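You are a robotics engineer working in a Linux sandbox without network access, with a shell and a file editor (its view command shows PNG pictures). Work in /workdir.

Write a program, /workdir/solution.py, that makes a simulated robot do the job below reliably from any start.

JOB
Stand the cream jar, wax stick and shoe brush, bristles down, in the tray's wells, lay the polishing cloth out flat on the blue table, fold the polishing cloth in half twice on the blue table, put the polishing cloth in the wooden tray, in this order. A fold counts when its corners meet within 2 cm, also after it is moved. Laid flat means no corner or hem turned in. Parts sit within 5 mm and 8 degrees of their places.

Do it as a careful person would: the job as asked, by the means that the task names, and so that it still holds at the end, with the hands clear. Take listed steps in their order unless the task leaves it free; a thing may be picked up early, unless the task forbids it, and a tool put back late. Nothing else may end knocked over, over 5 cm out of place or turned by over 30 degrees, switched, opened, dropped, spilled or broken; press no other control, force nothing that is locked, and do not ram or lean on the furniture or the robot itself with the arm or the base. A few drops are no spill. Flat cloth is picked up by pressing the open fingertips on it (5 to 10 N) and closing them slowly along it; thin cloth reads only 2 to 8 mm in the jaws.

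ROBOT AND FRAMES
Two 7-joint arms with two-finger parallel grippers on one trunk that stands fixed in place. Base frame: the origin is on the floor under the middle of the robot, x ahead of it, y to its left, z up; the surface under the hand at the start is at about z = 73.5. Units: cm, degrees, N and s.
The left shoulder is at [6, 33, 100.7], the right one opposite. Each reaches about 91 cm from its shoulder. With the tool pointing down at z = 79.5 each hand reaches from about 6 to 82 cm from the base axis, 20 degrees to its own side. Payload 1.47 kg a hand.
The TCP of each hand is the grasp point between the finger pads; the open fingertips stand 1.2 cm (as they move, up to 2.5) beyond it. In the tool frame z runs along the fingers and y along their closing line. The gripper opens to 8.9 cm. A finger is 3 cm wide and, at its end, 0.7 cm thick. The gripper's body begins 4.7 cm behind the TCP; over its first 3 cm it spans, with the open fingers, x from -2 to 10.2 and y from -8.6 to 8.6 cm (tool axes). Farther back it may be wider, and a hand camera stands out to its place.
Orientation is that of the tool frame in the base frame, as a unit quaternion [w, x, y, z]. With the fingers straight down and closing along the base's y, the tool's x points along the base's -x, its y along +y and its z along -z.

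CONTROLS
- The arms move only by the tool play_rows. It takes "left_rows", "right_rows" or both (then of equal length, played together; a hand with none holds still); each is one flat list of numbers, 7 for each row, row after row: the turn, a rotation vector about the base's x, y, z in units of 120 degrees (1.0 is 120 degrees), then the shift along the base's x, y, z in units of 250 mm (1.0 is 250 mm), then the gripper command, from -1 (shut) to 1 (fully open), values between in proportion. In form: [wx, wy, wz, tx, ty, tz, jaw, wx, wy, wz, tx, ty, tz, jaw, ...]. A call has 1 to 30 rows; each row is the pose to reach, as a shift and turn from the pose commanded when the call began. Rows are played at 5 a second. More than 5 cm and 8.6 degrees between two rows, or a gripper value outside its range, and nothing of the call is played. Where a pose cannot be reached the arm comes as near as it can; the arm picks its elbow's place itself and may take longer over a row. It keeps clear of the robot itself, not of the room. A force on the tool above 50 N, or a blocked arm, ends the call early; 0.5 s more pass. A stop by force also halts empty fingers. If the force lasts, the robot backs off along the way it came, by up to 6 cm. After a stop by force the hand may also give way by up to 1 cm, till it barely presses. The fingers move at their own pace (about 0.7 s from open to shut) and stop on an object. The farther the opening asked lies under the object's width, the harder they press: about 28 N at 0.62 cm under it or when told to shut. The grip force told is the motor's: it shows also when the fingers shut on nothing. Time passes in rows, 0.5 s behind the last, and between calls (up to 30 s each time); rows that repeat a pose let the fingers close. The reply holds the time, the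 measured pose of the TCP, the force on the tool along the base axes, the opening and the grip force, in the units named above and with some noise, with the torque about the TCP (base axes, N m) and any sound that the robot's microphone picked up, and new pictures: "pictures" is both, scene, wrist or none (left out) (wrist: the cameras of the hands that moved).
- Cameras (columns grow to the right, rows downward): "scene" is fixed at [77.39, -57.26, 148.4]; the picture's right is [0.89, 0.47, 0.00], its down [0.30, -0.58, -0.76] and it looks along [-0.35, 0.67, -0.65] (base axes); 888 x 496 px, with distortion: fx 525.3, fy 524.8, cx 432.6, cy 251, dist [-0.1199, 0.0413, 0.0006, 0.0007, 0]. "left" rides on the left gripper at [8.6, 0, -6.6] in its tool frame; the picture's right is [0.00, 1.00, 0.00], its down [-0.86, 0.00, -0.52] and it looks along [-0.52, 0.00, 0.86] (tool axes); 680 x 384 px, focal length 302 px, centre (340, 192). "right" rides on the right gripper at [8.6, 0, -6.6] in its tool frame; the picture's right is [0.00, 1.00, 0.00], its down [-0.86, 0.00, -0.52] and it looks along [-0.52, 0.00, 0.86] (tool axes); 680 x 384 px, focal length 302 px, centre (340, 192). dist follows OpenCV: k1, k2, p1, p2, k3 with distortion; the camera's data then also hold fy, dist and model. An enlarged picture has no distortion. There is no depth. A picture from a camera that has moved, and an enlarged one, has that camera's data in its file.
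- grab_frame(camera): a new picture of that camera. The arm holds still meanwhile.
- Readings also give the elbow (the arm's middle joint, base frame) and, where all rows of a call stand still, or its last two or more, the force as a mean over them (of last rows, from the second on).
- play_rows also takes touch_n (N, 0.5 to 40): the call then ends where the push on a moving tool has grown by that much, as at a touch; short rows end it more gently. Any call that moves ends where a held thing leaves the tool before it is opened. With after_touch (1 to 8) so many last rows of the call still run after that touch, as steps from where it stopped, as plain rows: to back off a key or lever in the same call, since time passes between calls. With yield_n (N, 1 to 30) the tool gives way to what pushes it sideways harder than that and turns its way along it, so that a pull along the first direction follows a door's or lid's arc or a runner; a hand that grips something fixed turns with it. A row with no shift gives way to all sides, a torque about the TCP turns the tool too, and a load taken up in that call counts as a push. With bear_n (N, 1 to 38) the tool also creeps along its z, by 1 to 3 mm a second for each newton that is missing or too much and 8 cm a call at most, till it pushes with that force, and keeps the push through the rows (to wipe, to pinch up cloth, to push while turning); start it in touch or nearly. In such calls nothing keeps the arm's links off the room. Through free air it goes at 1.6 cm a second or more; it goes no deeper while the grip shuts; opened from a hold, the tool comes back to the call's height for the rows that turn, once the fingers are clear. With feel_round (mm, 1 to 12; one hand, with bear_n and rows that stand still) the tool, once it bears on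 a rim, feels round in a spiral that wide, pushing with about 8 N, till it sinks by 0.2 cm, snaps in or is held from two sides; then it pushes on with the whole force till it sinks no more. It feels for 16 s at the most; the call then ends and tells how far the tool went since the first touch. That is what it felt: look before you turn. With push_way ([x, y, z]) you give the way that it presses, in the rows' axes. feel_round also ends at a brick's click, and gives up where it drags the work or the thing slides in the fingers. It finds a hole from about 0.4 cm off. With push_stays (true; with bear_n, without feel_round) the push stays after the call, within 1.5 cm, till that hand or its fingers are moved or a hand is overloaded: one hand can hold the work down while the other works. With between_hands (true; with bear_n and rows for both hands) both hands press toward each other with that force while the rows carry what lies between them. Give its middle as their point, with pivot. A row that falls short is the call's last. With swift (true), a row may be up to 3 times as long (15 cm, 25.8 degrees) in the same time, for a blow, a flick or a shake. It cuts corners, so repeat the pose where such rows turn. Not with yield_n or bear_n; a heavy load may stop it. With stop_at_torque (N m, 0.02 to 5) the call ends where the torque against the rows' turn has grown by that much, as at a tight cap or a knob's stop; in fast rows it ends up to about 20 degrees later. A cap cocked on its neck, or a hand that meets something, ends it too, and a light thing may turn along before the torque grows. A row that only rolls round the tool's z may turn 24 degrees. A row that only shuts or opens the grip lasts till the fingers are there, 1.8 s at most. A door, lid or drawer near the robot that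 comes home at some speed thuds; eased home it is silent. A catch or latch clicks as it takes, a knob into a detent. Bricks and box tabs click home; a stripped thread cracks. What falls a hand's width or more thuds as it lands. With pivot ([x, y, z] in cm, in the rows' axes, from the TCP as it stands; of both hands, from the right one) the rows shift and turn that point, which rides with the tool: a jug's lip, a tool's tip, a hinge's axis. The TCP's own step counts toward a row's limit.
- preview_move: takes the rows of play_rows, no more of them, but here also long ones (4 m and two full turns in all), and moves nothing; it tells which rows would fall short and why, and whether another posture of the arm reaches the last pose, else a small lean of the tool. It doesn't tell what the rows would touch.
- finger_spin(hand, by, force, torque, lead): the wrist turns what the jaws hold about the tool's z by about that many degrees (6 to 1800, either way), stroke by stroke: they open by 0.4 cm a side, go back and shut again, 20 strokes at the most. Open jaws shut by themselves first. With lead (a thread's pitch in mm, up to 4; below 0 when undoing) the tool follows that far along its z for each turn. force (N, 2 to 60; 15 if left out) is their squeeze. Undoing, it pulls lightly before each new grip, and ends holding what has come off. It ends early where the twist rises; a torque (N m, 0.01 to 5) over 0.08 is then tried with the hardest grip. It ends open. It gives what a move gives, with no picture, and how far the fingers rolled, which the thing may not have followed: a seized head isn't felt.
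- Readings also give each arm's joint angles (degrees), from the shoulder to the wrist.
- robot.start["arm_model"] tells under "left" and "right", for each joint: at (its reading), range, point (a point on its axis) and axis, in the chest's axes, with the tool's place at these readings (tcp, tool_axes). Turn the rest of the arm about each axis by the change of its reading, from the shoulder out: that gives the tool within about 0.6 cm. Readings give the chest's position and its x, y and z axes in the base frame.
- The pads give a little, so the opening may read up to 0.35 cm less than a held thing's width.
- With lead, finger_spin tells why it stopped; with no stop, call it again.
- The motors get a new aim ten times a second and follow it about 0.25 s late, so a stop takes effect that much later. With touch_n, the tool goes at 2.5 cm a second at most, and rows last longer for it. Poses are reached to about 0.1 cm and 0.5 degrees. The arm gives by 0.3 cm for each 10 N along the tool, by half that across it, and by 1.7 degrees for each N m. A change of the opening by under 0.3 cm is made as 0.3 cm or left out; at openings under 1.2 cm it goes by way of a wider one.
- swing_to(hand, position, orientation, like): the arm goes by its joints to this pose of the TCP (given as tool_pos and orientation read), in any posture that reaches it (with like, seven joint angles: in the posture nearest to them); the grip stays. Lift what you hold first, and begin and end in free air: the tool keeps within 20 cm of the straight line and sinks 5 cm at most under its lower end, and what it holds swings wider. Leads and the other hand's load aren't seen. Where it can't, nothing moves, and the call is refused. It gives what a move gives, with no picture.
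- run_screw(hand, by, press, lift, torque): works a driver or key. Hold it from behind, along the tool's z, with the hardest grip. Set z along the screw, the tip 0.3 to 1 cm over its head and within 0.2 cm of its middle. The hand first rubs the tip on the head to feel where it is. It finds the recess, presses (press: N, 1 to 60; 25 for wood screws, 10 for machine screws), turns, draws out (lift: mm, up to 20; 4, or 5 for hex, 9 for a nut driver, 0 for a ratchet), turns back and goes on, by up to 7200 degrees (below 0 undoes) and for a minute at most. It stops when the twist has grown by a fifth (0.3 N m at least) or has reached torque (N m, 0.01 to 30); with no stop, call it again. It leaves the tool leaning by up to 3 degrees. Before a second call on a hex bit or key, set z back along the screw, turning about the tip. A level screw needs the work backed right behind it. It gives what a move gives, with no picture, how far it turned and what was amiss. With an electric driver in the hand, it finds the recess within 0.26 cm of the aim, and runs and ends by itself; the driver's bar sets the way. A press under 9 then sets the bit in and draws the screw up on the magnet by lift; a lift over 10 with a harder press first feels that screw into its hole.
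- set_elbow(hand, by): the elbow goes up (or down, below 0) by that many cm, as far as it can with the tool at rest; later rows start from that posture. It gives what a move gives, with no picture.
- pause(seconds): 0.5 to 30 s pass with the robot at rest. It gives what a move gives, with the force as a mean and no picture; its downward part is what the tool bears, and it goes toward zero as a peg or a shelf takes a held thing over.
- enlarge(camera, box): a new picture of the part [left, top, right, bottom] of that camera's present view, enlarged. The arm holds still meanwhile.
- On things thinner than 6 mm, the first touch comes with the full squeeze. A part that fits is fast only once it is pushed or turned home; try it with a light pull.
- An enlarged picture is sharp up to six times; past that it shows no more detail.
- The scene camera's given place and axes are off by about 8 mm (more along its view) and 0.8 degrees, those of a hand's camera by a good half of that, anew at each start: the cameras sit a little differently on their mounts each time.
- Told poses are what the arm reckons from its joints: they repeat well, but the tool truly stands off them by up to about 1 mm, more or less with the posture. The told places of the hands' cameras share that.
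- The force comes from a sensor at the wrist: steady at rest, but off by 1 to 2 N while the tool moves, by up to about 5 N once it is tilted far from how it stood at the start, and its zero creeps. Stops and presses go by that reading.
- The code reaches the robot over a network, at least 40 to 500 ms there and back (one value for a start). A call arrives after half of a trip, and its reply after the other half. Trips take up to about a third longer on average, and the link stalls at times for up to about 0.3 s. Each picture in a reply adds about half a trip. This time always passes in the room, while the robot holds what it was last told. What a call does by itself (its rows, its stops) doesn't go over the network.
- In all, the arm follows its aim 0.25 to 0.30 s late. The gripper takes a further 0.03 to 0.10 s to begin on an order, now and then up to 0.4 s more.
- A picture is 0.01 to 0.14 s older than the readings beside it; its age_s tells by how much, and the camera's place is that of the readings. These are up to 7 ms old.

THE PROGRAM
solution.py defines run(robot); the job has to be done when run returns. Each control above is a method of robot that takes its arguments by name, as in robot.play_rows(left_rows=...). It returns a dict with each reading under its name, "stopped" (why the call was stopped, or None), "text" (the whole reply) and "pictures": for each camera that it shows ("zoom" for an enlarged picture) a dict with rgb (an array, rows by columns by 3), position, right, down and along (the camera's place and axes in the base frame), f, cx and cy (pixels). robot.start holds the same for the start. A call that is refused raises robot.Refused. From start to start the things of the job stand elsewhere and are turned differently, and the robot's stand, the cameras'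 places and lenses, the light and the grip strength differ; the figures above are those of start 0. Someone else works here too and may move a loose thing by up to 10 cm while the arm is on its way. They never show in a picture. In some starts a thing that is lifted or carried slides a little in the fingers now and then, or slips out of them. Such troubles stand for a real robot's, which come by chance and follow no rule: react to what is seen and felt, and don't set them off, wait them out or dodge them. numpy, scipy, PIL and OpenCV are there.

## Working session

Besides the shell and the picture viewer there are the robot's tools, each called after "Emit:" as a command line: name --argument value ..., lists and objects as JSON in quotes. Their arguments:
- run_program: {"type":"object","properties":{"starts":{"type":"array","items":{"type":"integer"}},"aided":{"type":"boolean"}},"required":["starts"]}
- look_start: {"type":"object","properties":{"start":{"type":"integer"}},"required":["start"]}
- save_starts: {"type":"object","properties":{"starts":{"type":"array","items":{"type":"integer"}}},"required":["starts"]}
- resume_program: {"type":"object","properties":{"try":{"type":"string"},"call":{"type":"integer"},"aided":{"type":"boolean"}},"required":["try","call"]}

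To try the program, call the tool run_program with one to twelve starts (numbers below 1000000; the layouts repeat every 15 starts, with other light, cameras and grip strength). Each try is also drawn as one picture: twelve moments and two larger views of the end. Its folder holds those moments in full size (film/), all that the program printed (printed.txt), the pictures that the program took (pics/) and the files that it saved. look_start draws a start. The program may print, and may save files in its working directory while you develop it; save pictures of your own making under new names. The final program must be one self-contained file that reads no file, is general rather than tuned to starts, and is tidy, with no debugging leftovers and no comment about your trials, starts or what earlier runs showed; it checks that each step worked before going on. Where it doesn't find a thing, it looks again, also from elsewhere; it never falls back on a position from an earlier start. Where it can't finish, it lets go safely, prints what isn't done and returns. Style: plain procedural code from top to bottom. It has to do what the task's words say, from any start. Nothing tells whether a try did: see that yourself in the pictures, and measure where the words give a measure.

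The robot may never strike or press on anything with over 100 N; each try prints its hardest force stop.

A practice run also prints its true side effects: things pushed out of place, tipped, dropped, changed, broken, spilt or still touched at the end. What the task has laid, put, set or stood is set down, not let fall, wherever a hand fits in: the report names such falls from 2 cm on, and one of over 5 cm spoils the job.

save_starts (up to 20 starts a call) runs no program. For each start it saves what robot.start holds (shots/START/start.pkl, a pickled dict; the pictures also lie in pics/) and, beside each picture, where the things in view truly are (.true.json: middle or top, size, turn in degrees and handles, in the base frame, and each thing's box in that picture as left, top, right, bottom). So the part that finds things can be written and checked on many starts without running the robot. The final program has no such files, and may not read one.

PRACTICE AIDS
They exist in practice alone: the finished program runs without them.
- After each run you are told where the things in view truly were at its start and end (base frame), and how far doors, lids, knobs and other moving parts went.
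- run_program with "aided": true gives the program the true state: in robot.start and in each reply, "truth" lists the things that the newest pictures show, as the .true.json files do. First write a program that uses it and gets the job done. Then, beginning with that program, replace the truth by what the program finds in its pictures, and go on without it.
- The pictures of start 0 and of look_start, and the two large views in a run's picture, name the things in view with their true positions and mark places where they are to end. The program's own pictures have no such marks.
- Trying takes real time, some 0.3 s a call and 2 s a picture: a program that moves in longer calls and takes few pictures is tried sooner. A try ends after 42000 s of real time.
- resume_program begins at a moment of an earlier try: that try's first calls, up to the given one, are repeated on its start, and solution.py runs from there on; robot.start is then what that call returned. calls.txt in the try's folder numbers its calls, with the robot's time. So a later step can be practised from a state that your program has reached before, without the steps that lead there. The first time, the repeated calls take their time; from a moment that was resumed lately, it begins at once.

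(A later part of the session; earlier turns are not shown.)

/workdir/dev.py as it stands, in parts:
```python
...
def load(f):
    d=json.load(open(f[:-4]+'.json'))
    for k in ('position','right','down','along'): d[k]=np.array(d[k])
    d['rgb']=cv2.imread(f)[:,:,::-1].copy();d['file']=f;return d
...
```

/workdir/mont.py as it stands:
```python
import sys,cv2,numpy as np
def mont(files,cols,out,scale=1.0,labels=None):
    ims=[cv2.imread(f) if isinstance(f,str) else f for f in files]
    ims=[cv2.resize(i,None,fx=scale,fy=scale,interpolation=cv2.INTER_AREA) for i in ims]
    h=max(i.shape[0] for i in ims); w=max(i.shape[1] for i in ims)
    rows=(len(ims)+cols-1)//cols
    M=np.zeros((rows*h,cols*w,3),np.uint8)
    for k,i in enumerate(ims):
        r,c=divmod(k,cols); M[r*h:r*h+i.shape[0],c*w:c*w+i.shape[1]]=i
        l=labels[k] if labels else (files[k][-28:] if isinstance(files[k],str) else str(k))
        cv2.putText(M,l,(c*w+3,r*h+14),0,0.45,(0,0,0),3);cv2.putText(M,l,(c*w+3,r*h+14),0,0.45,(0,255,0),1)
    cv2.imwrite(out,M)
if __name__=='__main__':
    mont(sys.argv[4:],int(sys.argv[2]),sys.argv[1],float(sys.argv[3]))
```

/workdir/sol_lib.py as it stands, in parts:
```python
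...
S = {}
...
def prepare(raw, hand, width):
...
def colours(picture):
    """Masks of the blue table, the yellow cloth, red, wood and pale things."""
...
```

```bash
cd /workdir && cat src/d_cloth.py src/e_spread.py
```

```text
# ---------------------------------------------------------------- seeing the cloth

def tray_mask(picture):
    corners = rectangle((0, 0), np.array(TRAY_SIZE) + 1.0)
    return hull_mask(picture, np.vstack([on_tray(corners, 0.0), on_tray(corners, 6.5)]))


def cloth_outline(pictures, height=0.2):
    """The outline of the cloth on the table, anticlockwise, with a point every 0.2 cm; or None."""
    grid = map_points(S["table"][0] - 4, S["table"][1] + 4, 0.1, height)
    inside, seen = True, False
    for picture in pictures:
        pixels = project(picture, grid)
        shown = sample(picture["clear"], pixels) > 0.99
        plain = over_table(grid, -1.5) & (sample(tray_mask(picture), pixels) < 0.01)
        cloth = np.where(plain, sample(colours(picture)["not blue"], pixels), sample(picture["cloth"], pixels))
        inside = inside & (~shown | (cloth > 0.5))
        seen = seen | shown
    mask = cv2.morphologyEx((inside & seen).astype(np.uint8), cv2.MORPH_OPEN, np.ones((3, 3), np.uint8))
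    mask = cv2.morphologyEx(mask, cv2.MORPH_CLOSE, cv2.getStructuringElement(cv2.MORPH_ELLIPSE, (13, 13)))
    contours = cv2.findContours(mask, cv2.RETR_EXTERNAL, cv2.CHAIN_APPROX_NONE)[0]
    contour = max(contours, key=cv2.contourArea, default=None)
    if contour is None or cv2.contourArea(contour) < 3000:
        return None
    points = ndimage.gaussian_filter1d(grid[contour[:, 0, 1], contour[:, 0, 0], :2], 1.5, axis=0, mode="wrap")
    points = points if area(points) > 0 else points[::-1]
    run = np.append(0, np.cumsum(length(np.roll(points, -1, 0) - points)))
    return np.stack([np.interp(np.arange(0, run[-1], 0.2), run[:-1], own, period=run[-1]) for own in points.T], 1)


def cross(a, b):
    return a[..., 0] * b[..., 1] - a[..., 1] * b[..., 0]


def area(polygon):
    return cross(polygon, np.roll(polygon, -1, 0)).sum() / 2


def straight_run(points):
    """How far these outline points go on nearly straight, in cm."""
    for count in range(10, min(len(points), 170), 3):
        aside = cross(points[3:count] - points[3], unit(points[count] - points[3]))
        if np.abs(aside).max() > 0.15 + 0.008 * count:
            break
    return 0.2 * count


def outline_corners(line):
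    """The outline's jutting points, each with its tip, the ways of its two legs and how like a corner it is."""
    before, after = unit(np.roll(line, 10, 0) - line), unit(np.roll(line, -10, 0) - line)
    bend = 180 - np.degrees(np.arctan2(cross(after, before), (after * before).sum(1))) % 360
    corners = []
    for index in np.flatnonzero((bend == ndimage.maximum_filter1d(bend, 17, mode="wrap")) & (bend > 30)):
        ahead = np.roll(line, -index, 0)
        sides = ahead, np.roll(ahead[::-1], 1, 0)
        legs = [unit(side[12:18].mean(0) - side[3:9].mean(0)) for side in sides]
        angle = np.degrees(np.arctan2(cross(*legs), legs[0] @ legs[1])) % 360
        starts = [side[3:9].mean(0) for side in sides]
        tip = starts[0] + legs[0] * cross(starts[1] - starts[0], legs[1]) / max(cross(*legs), 0.2)
        runs = [straight_run(side) for side in sides]
        likeness = (np.exp(-((angle - 88) / 22) ** 2) * np.exp(-(length(tip - line[index]) / 0.7) ** 2)
                    * np.prod(np.clip(np.array(runs) / 8, 0, 1) ** 0.5))
        corners.append({"index": index, "tip": tip if length(tip - line[index]) < 1 else line[index], "legs": legs,
                        "angle": angle, "runs": runs, "likeness": likeness})
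    return corners


# ---------------------------------------------------------------- handling the cloth

PINCH_WIDTH = 4.0
ONE_LAYER, TWO_LAYERS = 0.17, 0.41


def lane():
    """The y of the middle of the free table beside the tray."""
    (_, right), (_, left) = S["table"]
    sides = on_tray(rectangle((0, 0), TRAY_SIZE))[:, 1]
    return (right + sides.min()) / 2 if sides.min() - right > left - sides.max() else (left + sides.max()) / 2


def look_at_cloth(middle=None):
    """Pictures from both hands, looking down on the free part of the table."""
    middle = np.array([57.0, lane()] if middle is None else middle)
    views = {hand: reaching(hand, *view_pose(middle + [-5.0, SIDE[hand] * 13.0], 40.0)) for hand in HANDS}
    move({hand: [raised(hand, 12.0), views[hand]] for hand in HANDS}, step=4.8,
         widths=dict.fromkeys(HANDS, FULL_OPEN), settle=2)
    for hand in HANDS:
        unwind(hand)
    pictures = [take_picture(hand) for hand in HANDS]
    note('LOOK', cloth_truth())  #DBG
    return pictures
def cloth_truth():  #DBG
    t = tr('polishing cloth')  #DBG
    return (t['own_corners'], t['lies_open'], t['top_z']) if t else None  #DBG
def snap(tag):  #DBG
    S['truth'] = S['robot'].grab_frame(camera='scene').get('truth', []); note('snap', tag, cloth_truth(), *[(tcp(h), opening(h)) for h in HANDS])  #DBG
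def dump(tag, **k):  #DBG
    pickle.dump({'S': {k: v for k, v in S.items() if k not in ('robot', 'now')}, **{a: [{x: y for x, y in p.items() if x in ('hand', 'width', 'rgb', 'f', 'centre', 'told_place', 'told_axes')} for p in b] if a == 'pictures' else b for a, b in k.items()}}, open('d%03d_%s.pkl' % (S['calls'], tag), 'wb'))  #DBG


def has_moved(line, picture):
    """Whether this picture shows bare table where the cloth's rim should be."""
    rim = line + unit(np.roll(line, -5, 0) - np.roll(line, 5, 0))[:, ::-1] * [-0.8, 0.8]
    pixels = project(picture, np.c_[rim, np.full(len(rim), S["z"] + 0.2)])
    bare = sample(colours(picture)["blue"], pixels).sum() / max(sample(picture["clear"], pixels).sum(), 30)
    note('bare', bare)  #DBG
    return bare > 0.2


def pinch_pose(spot, heading, pitch=0.0, width=PINCH_WIDTH):
    """The pose at which the fingertips rest on the table at this spot."""
    lean = pitch * way(heading)
    axes = tool_axes(heading, lean)
    return pose(at_height(spot, 0.0) - tip_length(width) * axes[:, 2] + 1.2 * np.sign(pitch) * axes[:, 0], heading, lean)


def hand_points(hand_pose, width=PINCH_WIDTH):
    return in_base(np.vstack([finger_points(width), body_points(width)]), hand_pose)


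def pinch_options(line, corner):
    """For each hand the poses that pinch the cloth near an outline's corner, each with its cost."""
    cell, options = 0.1, {hand: [] for hand in HANDS}
    mask = cv2.fillPoly(np.zeros((200, 200), np.uint8), [np.int32(np.round((line - corner["tip"]) / cell)) + 100], 1)
    depth = cell * ndimage.distance_transform_edt(mask)
    offsets = np.mgrid[-6.4:6.5:0.2, -6.4:6.5:0.2].reshape(2, -1).T
    offsets = offsets[over_table(corner["tip"] + offsets, -2.5)]
    for heading in angle_of(corner["legs"][0]) + np.arange(0, 360, 15):
        tips = rectangle((0, 0), (1.8, PINCH_WIDTH + 1.2)) @ about(UP, heading)[:2, :2].T
        fitting = offsets[sample(depth, (offsets[:, None] + tips) / cell + 100).min(1) >= 0.6]
        for hand in HANDS if len(fitting) else ():
            offset, own = fitting[np.argmin(length(fitting))], nearest_turn(heading, outward(hand, corner["tip"]))
            for pitch in sorted(range(-25, 26, 5), key=abs):
                hand_pose = pinch_pose(corner["tip"] + offset, own, pitch)
                cost = strain(hand, hand_pose) + abs(pitch) / 8 + length(offset) / 2
                if cost < np.inf and clearance(hand_points(hand_pose), None) > 0.4:
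                    options[hand].append((cost, hand_pose))
                    break
    return options


def rub(hands, widths, push):
    """Open or shut the pressed fingertips slowly; a hand that slides along keeps one of them at rest."""
    rows = {}
    for hand in hands:
        start, slide = opening(hand), S["pinched"][hand][1] * np.append(way(pose_now(hand)[1] + 90), 0.0)
        rows[hand] = [[0, 0, 0, *(slide * (start - w) / 2 + (tip_length(w) - tip_length(start) - push) * UP) / 25,
                       jaw_command(w)] for w in [widths[0], *widths, widths[-1], widths[-1]]]
    S["width"].update(dict.fromkeys(hands, widths[-1]))
    play(rows)


def hover_over(hand, grasp):
    return reaching(hand, *shifted(grasp, 7.0 * UP), spare=0.3)


def hover(grasps, line, width):
    """Bring the open hands over these grasps; tells whether the cloth is still where it was seen."""
    travel({hand: hover_over(hand, own) for hand, own in grasps.items()}, dict.fromkeys(grasps, width), height=10.0)
    return not has_moved(line, take_picture(next(iter(grasps))))


def pinch(grasps, slides, width, push):
    """Press the open fingertips on the cloth, close them and lift a little."""
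    move({hand: [shifted(own, 1.4 * UP)] for hand, own in grasps.items()}, step=0.5, settle=0, touch_n=6.0,
         widths=dict.fromkeys(grasps, width))
    for hand, own in grasps.items():
        go(hand, shifted(own, -0.5 * UP), step=0.25, settle=0, touch_n=3.0)
    note('touched', *[(tcp(h) - grasps[h][0], force(h)[2]) for h in grasps])  #DBG
    S["pinched"].update({hand: (width, slide) for hand, slide in slides.items()})
    rub(list(grasps), np.linspace(width, 0.0, int(width / 0.45)), push)
    note('closed', *[(opening(h), S['now'][h + '_grip_force'], force(h)[2]) for h in grasps])  #DBG
    move({hand: [shifted(pose_now(hand), 1.5 * UP)] for hand in grasps}, step=0.75, settle=2)
    note('lifted', *[(h, opening(h), S['now'][h + '_grip_force']) for h in grasps])  #DBG


def pinch_rim(grasps, line):
    """Pinch the cloth near its rim, with the inner fingers at rest; gives the hands that then hold it."""
    holding = []
    for attempt in range(3):
        inward = {hand: unit(line.mean(0) - own[0][:2]) for hand, own in grasps.items() if hand not in holding}
        pinch({hand: shifted(grasps[hand], 0.5 * attempt * np.append(own, 0.0)) for hand, own in inward.items()},
              {hand: np.clip(1.5 * own @ way(grasps[hand][1] + 90), -1, 1) for hand, own in inward.items()},
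              PINCH_WIDTH, 0.42)
        holding = [hand for hand in grasps if opening(hand) >= ONE_LAYER]
        if len(holding) == len(grasps):
            break
        release([hand for hand in grasps if hand not in holding])
    return holding


def release(hands):
    """Set the pinched cloth down and rub the pinched ridge flat with the opening fingertips."""
    for hand in hands:
        touch_down(hand, tcp(hand)[2] - S["z"] - tip_length(0.0) + 0.2, push=2.5, step=0.25)
    rub(hands, [0.0, *np.linspace(1.0, S["pinched"][hands[0]][0] + 1.0, 8)], 0.15)
    move({hand: [raised(hand, 8.0)] for hand in hands}, step=2.0, settle=0)


def tip_pose(hand, xy, height, heading, lean=(0.0, 0.0)):
    """The pose with the shut fingertips at this place, leaning outward if need be."""
    tip = at_height(xy, height)
    _, _, lean = reaching(hand, tip - tip_length(0.0) * tool_axes(heading, lean)[:, 2], heading, lean, spare=0.8)
    return pose(tip - tip_length(0.0) * tool_axes(heading, lean)[:, 2], heading, lean)


# ---------------------------------------------------------------- laying the cloth out
# A lay is a list of stations: how far the fingertips are beyond the table's near edge, how far each hand is
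# to its own side of where it would be in the lane, and how high.

LAY_BY_ONE = [(12.0, -6.0, 39.0), (4.0, -11.0, 39.0), (6.0, -10.0, 34.0), (23.0, 2.0, 14.0), (37.0, 12.0, 1.5)]
LAY_OVER_EDGE = [(10.0, 0.0, 33.0), (-5.0, 0.0, 33.0), (-5.0, 0.0, 15.0), (6.0, 0.0, 9.0), (24.0, 0.0, 4.0),
                 (32.0, 0.0, 1.2)]
LAY_TOWARD = [(38.0, 0.0, 33.0), (42.0, 0.0, 31.0), (38.0, 0.0, 25.0), (24.0, 0.0, 11.0), (13.0, 0.0, 3.5),
              (5.5, 0.0, 1.2)]


def along_lane(stations, gap, headings):
    """The hands' paths through these stations, side by side at this gap."""
    return {hand: [tip_pose(hand, (S["table"][0][0] + x, lane() + SIDE[hand] * (gap / 2 + aside)), height, heading)
                   for x, aside, height in stations] for hand, heading in headings.items()}


def side_by_side(grasps):
    """The gap between these grasps, and their headings once the hands have turned to stand side by side."""
    if len(grasps) == 1:
        return 0.0, {hand: float(np.clip(own[1], -60, 60)) for hand, own in grasps.items()}
    between = (grasps["left"][0] - grasps["right"][0])[:2]
    return length(between), {hand: own[1] + nearest_turn(90.0 - angle_of(between), 0.0) for hand, own in grasps.items()}


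def lifted_off(grasps):
    by = [min(0.0, 60.0 - np.mean([own[0][0] for own in grasps.values()])) / 2, 0.0, 14.0]
    return {hand: reaching(hand, *shifted(own, by)) for hand, own in grasps.items()}


def hang_and_lay(hands, stations):
    """Lift the pinched cloth till it hangs free, draw it taut and lay it out through these stations."""
    grasps = {hand: pose_now(hand) for hand in hands}
    gap, headings = side_by_side(grasps)
    stopped = (move({hand: [own] for hand, own in lifted_off(grasps).items()}, step=3.0, settle=0)
               or move(along_lane(stations[:1], gap, headings), step=3.0))
    if len(hands) == 2 and not stopped:
        move(along_lane(stations[:1], 34.0, headings), step=0.25, settle=0, touch_n=2.0)
        gap = side_by_side({hand: pose_now(hand) for hand in hands})[0] - 0.5
        note('taut', gap, opening('left'), opening('right'))  #DBG
    stopped = stopped or move(along_lane(stations, gap, headings), step=2.5)
    holding = [hand for hand in hands if opening(hand) > 0.1]
    if stopped and len(hands) == 2 and holding:
        set_jaws({OTHER[holding[0]]: PINCH_WIDTH})
        park(OTHER[holding[0]])
        hang_and_lay(holding[:1], LAY_BY_ONE)
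    elif holding:
        release(holding)


def pinch_places(line):
    """The outline's most promising corners, and the ends of the straight edges that run from the best of them."""
    places = sorted(outline_corners(line), key=lambda corner: -corner["likeness"] + corner["angle"] / 500)[:7]
    for corner, k in product(places[:3], (0, 1)):
        index = (corner["index"] + (1 - 2 * k) * int(corner["runs"][k] / 0.2 - 10)) % len(line)
        if corner["runs"][k] > 15 and min(length(line[index] - place["tip"]) for place in places) > 3:
            places.append({"tip": line[index], "legs": [corner["legs"][k]] * 2, "runs": [0.0, 0.0],
                           "angle": 180.0, "likeness": 0.0})
    for place in places:
        place["trust"] = 0.3 if any(length(place["tip"] - spot) < 8 for spot in S["doubtful"]) else 1.0
        place["odds"] = place["trust"] * place["likeness"]
        place["worth"] = 5 * place["odds"] + place["trust"] * np.clip((150 - place["angle"]) / 40, 0, 1.5)
        place["options"] = pinch_options(line, place)
    return places


def on_edge(corner, place):
    """The odds that this place lies on the cloth's edge that runs from this corner."""
    between = place["tip"] - corner["tip"]
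    return corner["odds"] * any(leg @ unit(between) > 0.93 and run > 0.8 * length(between) - 1
                                for leg, run in zip(corner["legs"], corner["runs"]))


def pinch_choices(line):
    """Ways to pinch the cloth, by how much they promise to open it: grasps, whether they hold a whole side
    and whether the cloth lies beyond the hands."""
    places = pinch_places(line)
    choices = [(place["worth"] - cost - 7, {hand: own}, False, False) for place, hand in product(places, HANDS)
               for cost, own in sorted(place["options"][hand], key=lambda option: option[0])[:1]]
    for a, b in product(places, places):
        between = a["tip"] - b["tip"]
        span, turn = length(between), nearest_turn(90.0 - angle_of(between), 0.0)
        if span < 13 or abs(turn) > 110 or max(a["trust"], b["trust"]) < 1:
            continue
        side = 26.5 < span < 31.5 and min(on_edge(a, b), on_edge(b, a)) > 0.3
        beyond = cross(line.mean(0) - b["tip"], between) > 0
        worth = (a["worth"] + b["worth"] + 6 * (on_edge(a, b) + on_edge(b, a)) * min(1.0, span / 27)
                 + (0.5 + 4 * side) * (not beyond) - max(0.0, span - 31) - abs(turn) / 90)
        options = [sorted(((cost + (0.3 + 4 * side) * abs(way(own[1] + turn)[1]) + max(0.0, abs(own[1] + turn) - 100) / 5, own)
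                           for cost, own in place["options"][hand]), key=lambda option: option[0])[:8]
                   for hand, place in zip(HANDS, (a, b))]
        pairs = sorted(((worth - left_cost - right_cost, {"left": left, "right": right}, side, beyond)
                        for (left_cost, left), (right_cost, right) in product(*options)), key=lambda pair: -pair[0])
        apart = (pair for pair in pairs if cdist(*map(hand_points, pair[1].values())).min() > 2.5)
        choices += islice(apart, 2)
    note('choices', *[(round(c[0], 1), [(o[0][:2].round(), round(o[1])) for o in c[1].values()], c[2], c[3]) for c in sorted(choices, key=lambda choice: -choice[0])[:1]])  #DBG
    return [choice[1:] for choice in sorted(choices, key=lambda choice: -choice[0])]


def can_lay(grasps, stations):
    """Whether the arms can reach these grasps and lay the cloth from them, with the idle one out of the way."""
    lifted, laying = lifted_off(grasps), along_lane(stations, *side_by_side(grasps))
    paths = {hand: [*approach(hand, hover_over(hand, own), 10.0), own, lifted[hand], *laying[hand]]
             for hand, own in grasps.items()}
    park(*[hand for hand in HANDS if hand not in grasps])
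    return reachable({hand: [kept_clear(own, PINCH_WIDTH) for own in poses] for hand, poses in paths.items()})


def flat_corners(line):
    """The cloth's four corners if it lies out flat, with nothing turned in; else None."""
    corners = [corner for corner in outline_corners(line) if corner["angle"] < 150]
    tips = np.array([corner["tip"] for corner in corners])
    sides = length(tips - np.roll(tips, 1, 0))
    note('square', sides, area(line), [round(c['angle']) for c in corners], [round(float(length(c['tip'] - line[c['index']])), 2) for c in corners])  #DBG
    if len(corners) != 4 or max(corner["angle"] for corner in corners) > 112:
        return None
    return tips if sides.min() > CLOTH_SIZE - 1.9 and area(line) > 0.93 * CLOTH_SIZE ** 2 else None


def spread_cloth():
    """Hang and lay the cloth till it lies flat; gives its outline, or None."""
    middle, lays = (66.0, lane()), []
    for _ in range(12):
        pictures = look_at_cloth(middle)
        middle = None
        line = cloth_outline(pictures)
        if line is None:
            continue
        if flat_corners(line) is not None:
            dump('flat', pictures=pictures, line=line, truth=cloth_truth())  #DBG
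            return line
        for grasps, side, beyond in pinch_choices(line)[:15]:
            toward = side and beyond and lays[-1:] != [LAY_TOWARD]
            stations = LAY_BY_ONE if len(grasps) == 1 else LAY_TOWARD if toward else LAY_OVER_EDGE
            if can_lay(grasps, stations):
                break
        else:
            continue
        dump('spread', pictures=pictures, line=line, grasps=grasps, truth=cloth_truth())  #DBG
        holding = pinch_rim(grasps, line) if hover(grasps, line, PINCH_WIDTH) else []
        if not holding:
            continue
        doubled = [hand for hand in holding if opening(hand) > TWO_LAYERS]
        if side and (doubled or len(holding) == 1) and not S["doubtful"]:
            S["doubtful"] = [own[0][:2] for hand, own in grasps.items() if hand in doubled or hand not in holding]
            release(holding)
            continue
        if len(holding) == 1:
            park(OTHER[holding[0]])
            stations = LAY_BY_ONE
        note('LAY', stations[0], side, beyond, doubled)  #DBG
        hang_and_lay(holding, stations)
        S["doubtful"] = [tcp(hand)[:2] for hand in holding
                         if hand in doubled or not side or len(holding) == 1 or (beyond and not toward)]
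        lays.append(stations)
    return None
```

```bash
cd /workdir && cat src/f_fold.py src/y_main.py && cat build.py x_head.py && cat xlib.py && cat lg.sh pm.py && ls . runs
```

```text
# ---------------------------------------------------------------- folding and stowing
# The cloth is folded by pinching both ends of the crease, lifting till the halves hang together and laying them
# down with the crease leading.  Stations: how far the fingertips are short of the goal, how high, and their tilt.

FOLD_STATIONS = [(19.0, 17.0, 0.0), (17.0, 13.0, 8.0), (11.0, 8.0, 20.0), (3.0, 2.5, 32.0), (0.0, 1.2, 32.0)]
TRAY_STATIONS = [(14.0, 21.0, 0.0), (14.0, 15.0, 0.0), (13.0, 12.5, 6.0), (8.0, 8.0, 18.0), (2.5, 3.6, 30.0),
                 (0.0, 2.2, 30.0)]
HANDS_APART = 11.4


def look(tag, middle=None):  #DBG
    P = look_at_cloth(middle); line = cloth_outline(P); dump(tag, pictures=P, line=line, truth=cloth_truth())  #DBG
    c = np.array(cloth_truth()[0]); b = box_of(line) if line is not None else np.zeros((4, 2)); note(tag, 0 if line is None else area(line), 'box', length(b - np.roll(b, 1, 0))[:2], 'DIST', [round(float(length(c[i] - c[j])), 1) for i, j in ((0, 1), (1, 2), (2, 3), (3, 0), (0, 2), (1, 3))])  #DBG
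    return line  #DBG


def box_of(line):
    """The corners of the least rectangle round an outline, anticlockwise."""
    corners = cv2.boxPoints(cv2.minAreaRect(line.astype(np.float32))).astype(float)
    return corners if area(corners) > 0 else corners[::-1]


def crease_paths(stations, goal, forward, across, gap, headings):
    """The hands' paths when they lay a crease at the goal, the left hand lying across from the right one."""
    return {hand: [tip_pose(hand, goal - back * way(forward) + SIDE[hand] * gap / 2 * way(across), height,
                            headings[hand], -tilt * way(forward)) for back, height, tilt in stations]
            for hand in HANDS}


def plan_crease(creases, stations, goal, forward, across, headings, width, roll=0.0):
    """Grasps at the ends of the first of these creases that the arms can lay at the goal, and their paths."""
    def turn_of(ends):
        return nearest_turn(across - angle_of(ends[0] - ends[1]), 0.0)

    for ends in sorted([*creases, *[ends[::-1] for ends in creases if not roll]], key=lambda ends: abs(turn_of(ends))):
        turn, middle = turn_of(ends), np.mean(ends, 0)
        gap = max(length(ends[0] - ends[1]) - 4.0, HANDS_APART)
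        grasps, paths = {}, crease_paths(stations, goal, forward, across, gap, headings)
        for hand in HANDS:
            spot = middle + SIDE[hand] * gap / 2 * way(across - turn)
            position, heading, _ = pinch_pose(spot, headings[hand] - turn, width=width)
            grasps[hand] = pose(position, heading, -roll * way(forward - turn))
            paths[hand][:0] = [tip_pose(hand, spot - share * way(forward - turn), height, heading)
                               for share, height in ((0.3 * roll, 7.0), (1.5 * roll, stations[0][1]))]
        if reachable({hand: [*approach(hand, hover_over(hand, own), 10.0), own, *paths[hand]]
                      for hand, own in grasps.items()}):
            return grasps, paths
    return None, None


def draw_off(forward, rise):
    """Open the tilted fingers and draw them out from under the crease."""
    set_jaws(dict.fromkeys(HANDS, 2.5), wait=1)
    move({hand: [shifted(pose_now(hand), np.append(ahead * way(forward), up))
                 for ahead, up in ((3.5, rise), (4.5, 7.0))] for hand in HANDS}, step=1.0, settle=0)


def fold(line, creases, goal, forward, across, headings, width, push, least):
    """Fold the cloth along one of these creases; tells whether it was lifted."""
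    grasps, paths = plan_crease(creases, FOLD_STATIONS, goal, forward, across, headings, width)
    if grasps is None or not hover(grasps, line, width):
        return False
    pinch(grasps, dict.fromkeys(HANDS, 0.0), width, push)
    if min(map(opening, HANDS)) < least:
        release(HANDS)
        return False
    move({hand: own[:3] for hand, own in paths.items()}, step=2.0, settle=2)
    snap('fold hung')  #DBG
    move({hand: own[3:] for hand, own in paths.items()}, step=1.5)
    snap('fold held')  #DBG
    draw_off(forward, 1.0)
    return True


def midlines(corners):
    middles = (corners + np.roll(corners, -1, 0)) / 2
    return sorted([middles[[0, 2]], middles[[1, 3]]], key=lambda ends: length(ends[0] - ends[1]))


def first_fold(line):
    return fold(line, midlines(flat_corners(line)), np.array([S["table"][0][0] + 21.0, lane() + 6.0]), 65.0, 155.0,
                dict.fromkeys(HANDS, -25.0), PINCH_WIDTH, 0.45, ONE_LAYER)


def second_fold(line):
    return fold(line, midlines(box_of(line))[:1], np.array([S["table"][0][0] + 13.0, lane()]), 180.0, 90.0,
                {"left": 90.0, "right": -90.0}, 6.5, 0.65, TWO_LAYERS)


def stow(line, bite=3.0, width=4.5, roll=4.0, push=0.35):
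    """Scoop the folded cloth up by its near crease and lay it in the tray's bay; tells whether it was lifted."""
    corners = box_of(line)
    edges = [corners[[i, (i + 1) % 4]] for i in range(4)]
    crease = min(edges, key=lambda ends: ends[:, 0].sum())
    crease = crease + (bite - width / 2) * unit(corners.mean(0) - crease.mean(0))
    turn = S["tray"][2]
    goal = on_tray(BAY_MIDDLE + [-5.5, 0.0])[:2]
    grasps, paths = plan_crease([crease], TRAY_STATIONS, goal, turn + 180.0, turn + 90.0,
                                {hand: turn + SIDE[hand] * 90.0 for hand in HANDS}, width, roll)
    if grasps is None or not hover(grasps, line, width):
        return False
    pinch(grasps, {hand: -SIDE[hand] for hand in HANDS}, width, push)
    snap('scooped')  #DBG
    if min(map(opening, HANDS)) < TWO_LAYERS:
        release(HANDS)
        return False
    move({hand: own[:3] for hand, own in paths.items()}, step=2.0, settle=2)
    snap('stow hung')  #DBG
    move({hand: own[3:] for hand, own in paths.items()}, step=1.5)
    snap('stow held')  #DBG
    draw_off(turn + 180.0, 3.0)
    return True


# ---------------------------------------------------------------- the job

def begin(robot):
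    S.update(robot=robot, now=robot.start, z=73.5, width=dict.fromkeys(HANDS, FULL_OPEN), frames={}, stood=[],
             table=None, misses=[], pinched={}, posture={}, doubtful=[],
             mount=dict.fromkeys(HANDS, np.zeros(6)), cast=dict.fromkeys(HANDS, np.zeros(2)))


def run(robot):
    begin(robot)
    if not survey():
        print("Not done: the blue table or the tray was not found.")
        return
    for name in THINGS:
        if not stand_in_well(name):
            print("Not done:", name)
    pickle.dump({k: v for k, v in S.items() if k not in ('robot', 'now')}, open('state.pkl', 'wb'))  #DBG
    line = spread_cloth()
    if line is not None:
        first_fold(line)
        line = look('fold1')
        second_fold(line)
        look('fold2')
    pickle.dump({k: v for k, v in S.items() if k not in ('robot', 'now')}, open('state.pkl', 'wb'))  #DBG
import sys,glob,re
parts=sorted(glob.glob('src/[a-y]_*.py'))
mode=sys.argv[1] if len(sys.argv)>1 else 'dbg'
txt=''.join(open(p).read() for p in parts)
open('sol_lib.py','w').write(txt)
if mode=='final':
    txt=''.join(l for l in txt.splitlines(True) if not l.rstrip().endswith('#DBG'))
    txt=re.sub(r'\n{4,}','\n\n\n',txt)
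elif mode!='dbg': txt+='\n\n'+open(mode).read()
open('solution.py','w').write(txt)
compile(txt,'solution.py','exec')
def resume(robot, run):
    begin(robot)
    S.update(pickle.load(open('/workdir/runs/%s/state.pkl' % run, 'rb')))
    S['now'] = robot.pause(seconds=0.5); S['calls'] = 0; S['pinched'] = {}; S['doubtful'] = []
    S['width'] = {h: (opening(h) if opening(h) > 1 else 0.0) for h in HANDS}


def closeup(hand, xy, tag):
    travel({hand: reaching(hand, *view_pose(xy, 14.0, 0.0, 10.0))}, {hand: FULL_OPEN})
    p = take_picture(hand)
    c = project(p, at_height(xy, 0.2))
    r = S['robot'].enlarge(camera=hand, box=[int(c[0]-90), int(c[1]-70), int(c[0]+90), int(c[1]+70)])
    cv2.imwrite('cu_%03d_%s.png' % (S['calls'], tag), r['pictures']['zoom']['rgb'][:, :, ::-1])
    snap(tag)

def corner(i):
    snap('c'); return np.array(cloth_truth()[0][i][:2])

def press(hand, spot, heading, width, push=2.0, pitch=0.0):
    g = pinch_pose(spot, heading, pitch, width=width)
    travel({hand: hover_over(hand, g)}, {hand: width}, height=10.0)
    go(hand, shifted(g, 1.2 * UP), step=0.5)
    go(hand, shifted(g, -0.5 * UP), step=0.25, settle=0, touch_n=push)
    note('touch', tcp(hand) - g[0], force(hand))

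def tipshot(hand, tag):
    p = take_picture(hand)
    c = project(p, tcp(hand) + 1.5 * axes_now(hand)[:, 2])
    r = S['robot'].enlarge(camera=hand, box=[int(c[0]-100), int(c[1]-55), int(c[0]+100), int(c[1]+85)])
    cv2.imwrite('cu_%03d_%s.png' % (S['calls'], '%s_%.2f_%.0f' % (tag, opening(hand), S['now'][hand + '_grip_force'])), r['pictures']['zoom']['rgb'][:, :, ::-1])

def open_edge():
    S['truth'] = S['robot'].grab_frame(camera='scene').get('truth', [])
    c = np.array(cloth_truth()[0])[:, :2]
    c = c[np.argsort(c[:, 0])]
    return c[:2].mean(0), c[2:].mean(0), length(c[0] - c[1]), length(c[2] - c[3])

def restore(hand):
    a, b, ea, eb = open_edge()
    u = unit(b - a); n = np.array([-u[1], u[0]])
    miss = 29.3 - length(b - a)
    if miss < 0.5: return a, b, ea, eb
    for end, s in ((a, -1), (b, 1)):
        spot = end - s * 2.0 * u + 2.0 * n
        g = pinch_pose(spot, -90.0, 0.0, width=1.5)
        go(hand, raised(hand, 5.0), shifted(g, 2.0 * UP), shifted(g, 0.6 * UP), width=1.5, step=3.0, settle=0)
        go(hand, shifted(g, 0.1 * UP), shifted(g, 0.1 * UP + s * np.append(u, 0) * (miss / 2 + 0.3)), shifted(g, 2 * UP + s * np.append(u, 0) * (miss / 2 + 0.3)), step=0.5, settle=0)
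    return open_edge()

def dists():
    snap('d'); c = np.array(cloth_truth()[0]); return [round(float(length(c[i] - c[j])), 1) for i, j in ((0, 1), (1, 2), (2, 3), (3, 0), (0, 2), (1, 3))]

def end_fold(line, bite=3.0, width=4.5, roll=4.5, push=0.4, over=0.0, tilt=32.0, peak=10.5):
    ends = midlines(box_of(line))[1]
    near, far = ends[np.argsort(ends[:, 0])]
    u, span = unit(near - far), length(near - far)
    forward = angle_of(u)
    grasps, paths = {}, {}
    for hand in HANDS:
        aside = -SIDE[hand] * HANDS_APART / 2 * way(forward + 90)
        heading = nearest_turn(forward - SIDE[hand] * 90, 0.0)
        position, _, _ = pinch_pose(far + aside + (bite - width / 2) * u, heading, width=width)
        grasps[hand] = pose(position, heading, roll * u)
        paths[hand] = [tip_pose(hand, far + aside + s * u, h, heading, -t * u) for s, h, t in
                       ((bite + 2.5, 3.5, 0.0), (span / 2, peak, 0.5 * tilt), (span - bite - 2.5 + over, 3.8, tilt), (span - bite + over, 1.6, tilt))]
    note('reach', reachable({hand: [*approach(hand, hover_over(hand, own), 10.0), own, *paths[hand]] for hand, own in grasps.items()}), [spare_reach(h, g) for h, g in grasps.items()])
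    hover(grasps, line, width)
    pinch(grasps, {hand: u @ way(own[1] + 90) for hand, own in grasps.items()}, width, push)
    tipshot('right', 'scooped')
    move({hand: own[:2] for hand, own in paths.items()}, step=1.5)
    note('peak', dists())
    move({hand: own[2:] for hand, own in paths.items()}, step=1.5)
    note('down', dists(), *[(opening(h), S['now'][h + '_grip_force']) for h in HANDS])
    tipshot('right', 'down')
    draw_off(forward, 1.0)
    note('off', dists())

def edgeshot(hand, tag):
    p = S.get('pic') or take_picture(hand); S['pic'] = p
    c = p['centre'] + np.array([0, 302 * np.tan(np.arctan2(7.0, 8.4) - np.radians(31)) * 1.0])
    r = S['robot'].enlarge(camera=hand, box=[int(c[0]-105), int(c[1]-25), int(c[0]+105), int(c[1]+93)])
    im = (255 * (r['pictures']['zoom']['rgb'][:, :, ::-1] / 255.) ** 0.6).astype(np.uint8)
    cv2.imwrite('cu_%03d_%s.png' % (S['calls'], '%s_%.2f_%.0f_f%.0f' % (tag, opening(hand), S['now'][hand + '_grip_force'], force(hand)[2])), im)

def rubs(hand, steps):
    start = opening(hand)
    rows = [[0, 0, 0, 0, 0, (tip_length(w) - tip_length(start) - p) / 25, jaw_command(w)] for w, p in steps]
    S['width'][hand] = steps[-1][0]
    play({hand: rows})

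def rubs2(steps):
    rows = {}
    for hand in HANDS:
        start = opening(hand)
        rows[hand] = [[0, 0, 0, 0, 0, (tip_length(w) - tip_length(start) - p) / 25, jaw_command(w)] for w, p in steps]
        S['width'][hand] = steps[-1][0]
    play(rows)

def wide_fold(line, w, push, unload=None, dx=0.0):
    crease = midlines(box_of(line))[0] + [dx, 0]
    grasps, paths = plan_crease([crease], FOLD_STATIONS, np.array([S["table"][0][0] + 15.0, lane()]), 180.0, 90.0, {"left": 90.0, "right": -90.0}, w)
    travel({hand: hover_over(hand, own) for hand, own in grasps.items()}, dict.fromkeys(grasps, w), height=10.0)
    move({hand: [shifted(own, 1.4 * UP)] for hand, own in grasps.items()}, step=0.5, settle=0, touch_n=6.0)
    for hand, own in grasps.items():
        go(hand, shifted(own, -0.5 * UP), step=0.25, settle=0, touch_n=3.0)
    ws = np.linspace(w, 2.4, int((w - 2.4) / 0.4))
    rubs2([(w, push)] + [(x, push) for x in ws] + [(2.4, push)] * 2); edgeshot('right', 'g')
    p = 0.0 if unload is None else -push - unload
    rubs2([(2.4, p)] * 2 + [(x, p) for x in (1.9, 1.4, 1.4, 1.4)]); edgeshot('right', 'u')
    rubs2([(0.9, 0), (0.45, 0), (0, 0), (0, 0), (0, 0)]); edgeshot('right', 'c')
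    move({hand: [shifted(pose_now(hand), 2.5 * UP)] for hand in grasps}, step=0.75, settle=2); edgeshot('right', 'l')
    note('lifted', *[(h, opening(h), S['now'][h + '_grip_force']) for h in grasps])
    move({hand: own[:3] for hand, own in paths.items()}, step=2.0, settle=2)
    snap('fold hung'); edgeshot('right', 'h')
    move({hand: own[3:] for hand, own in paths.items()}, step=1.5)
    draw_off(180.0, 1.0)
    note('off', dists())

def right_edge():
    S['truth'] = S['robot'].grab_frame(camera='scene').get('truth', [])
    c = np.array(cloth_truth()[0])[:, :2]
    c = c[np.argsort(c[:, 1])[:2]]
    c = c[np.argsort(c[:, 0])]
    return c[0], c[1], 0, 0
#!/bin/bash
sed 's/array//g; s/np.float64//g; s/[()]//g; s/  */ /g; s/\[ /[/g; s/ ,/,/g' runs/$1/log.txt | cut -c1-${2:-260}
import cv2,sys,glob,numpy as np
from mont import mont
d='runs/%s/pics/'%sys.argv[1]
fs=sorted(glob.glob(d+'*.png'))
sel=[int(a) for a in sys.argv[3:]]
fs=[fs[i] for i in sel]
mont([cv2.resize(cv2.imread(f),(680,384),interpolation=cv2.INTER_AREA) for f in fs],int(sys.argv[2]),'tmp/a.png',1,[f.split('/')[-1][:-4] for f in fs])
.:
build.py
cu.py
dev.py
exp.py
lg.sh
mont.py
old
pics
pm.py
runs
shots
sol_lib.py
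solution.py
src
start0
t_b8.py
t_br.py
t_cal.py
t_ch.py
t_cl.py
t_col.py
t_d.py
t_e.py
t_f.py
t_g.py
t_h.py
t_i.py
t_it.py
t_it2.py
t_jar.py
t_ov.py
t_p.py
t_plan.py
t_s.py
t_x.py
tmp
v.py
v2.py
x1.py
x_head.py
xlib.py

runs:
002_start0
003_start13
004_start11
004_start13
004_start9
005_start1
005_start3
005_start6
005_start8
007_start0
007_start1
007_start3
007_start6
008_start12
008_start14
008_start18
008_start2
008_start21
008_start4
008_start8
008_start9
009_start0
009_start12
009_start14
009_start3
009_start8
010_start8
011_start8
012_start8
013_start8
014_start8
015_start8
016_start0
016_start1
016_start3
016_start5
016_start7
016_start8
017_start7
018_start0
018_start13
018_start3
018_start4
018_start5
018_start8
019_start5
020_start0
020_start13
020_start2
020_start3
020_start4
020_start5
020_start7
020_start8
021_start0
022_start0
023_start0
024_start0
025_start0
026_start5
027_start5
028_start5
029_start5
030_start5
031_start5
032_start5
033_start5
034_start5
035_start5
036_start5
037_start5
```

```bash
cd /workdir && cp -r src old/src037 && cat v.py | head -30 && cat t_d.py && cat > t_j.py <<'EOF'
import pickle, sys, cv2, numpy as np
import sol_lib as L
from sol_lib import *
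from mont import mont
d = pickle.load(open('runs/027_start5/d037_stowed.pkl','rb'))
S.update(d['S'])
P=[prepare({'rgb':p['rgb'],'f':p['f'],'cx':p['centre'][0]+.5,'cy':p['centre'][1]+.5,'position':p['told_place'],'right':p['told_axes'][0],'down':p['told_axes'][1],'along':p['told_axes'][2]},p['hand'],p['width']) for p in d['pictures']]
ims=[]
for p in P:
    colours(p)
    ims.append(p['rgb'][:,:,::-1].copy()); ims.append(np.dstack([p['cloth']*255,p['wood']*255,p['pale']*255]).astype(np.uint8))
mont(ims,2,'tmp/a.png',1,['']*4)
print(d['truth'], S['tray'])
EOF
python3 build.py && python3 t_j.py
```

```text
import sys,glob,json
from t_d import *
run=sys.argv[1]
ims=[]
for f in sorted(glob.glob(f'runs/{run}/d*.pkl')):
    d,P=loadd(f); line=d.get('line')
    if line is None: continue
    ims.append(draw(P,line,outline_corners(line),d['truth'][0] if d.get('truth') else None,span=40,size=400,marks=[g[0] for g in (d.get('grasps') or {}).values()]))
for f in sorted(glob.glob(f'runs/{run}/pics/*scene.png')):
    if '000_' in f: continue
    ims.append(cv2.resize(cv2.imread(f)[130:430,280:580],(400,400)))
for f in sorted(glob.glob(f'runs/{run}/pics/*zoom.png')): ims.append(cv2.resize(cv2.imread(f),(400,226)))
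mont(ims,4,'tmp/a.png',1)
from t_cl import *
import pickle,os
SZ=int(os.environ.get("SZ",190)); NC=int(os.environ.get("NC",10))
def loadd(f):
    d=pickle.load(open(f,'rb')); S.update(d['S'])
    P=[prepare({'rgb':p['rgb'],'f':p['f'],'cx':p['centre'][0]+.5,'cy':p['centre'][1]+.5,'position':p['told_place'],'right':p['told_axes'][0],'down':p['told_axes'][1],'along':p['told_axes'][2]},p['hand'],p['width']) for p in d['pictures']]
    return d,P
if __name__=='__main__':
    ims=[];lab=[]
    for run in sys.argv[1:]:
        for f in sorted(glob.glob(f'runs/{run}/d*.pkl')):
            d,P=loadd(f); line=d.get('line')
            if line is None: continue
            ims.append(draw(P,line,outline_corners(line),d['truth'][0] if d.get('truth') else None,span=42,size=SZ,marks=[g[0] for g in (d.get('grasps') or {}).values()])); lab.append(f[14:-11]+' %.0f %s'%(area(line),d['truth'][1] if d.get('truth') else ''))
        while len(ims)%NC: ims.append(np.zeros((SZ,SZ,3),'u1')); lab.append('')
    mont(ims,NC,'tmp/a.png',1,lab)
([[57.2, 15.8, 74.2], [54.8, 12.6, 74.5], [54.3, 12.6, 74.2], [54.8, 12.9, 74.7]], 0.28, 76.1) [52.05 20.02 -0.11]
```

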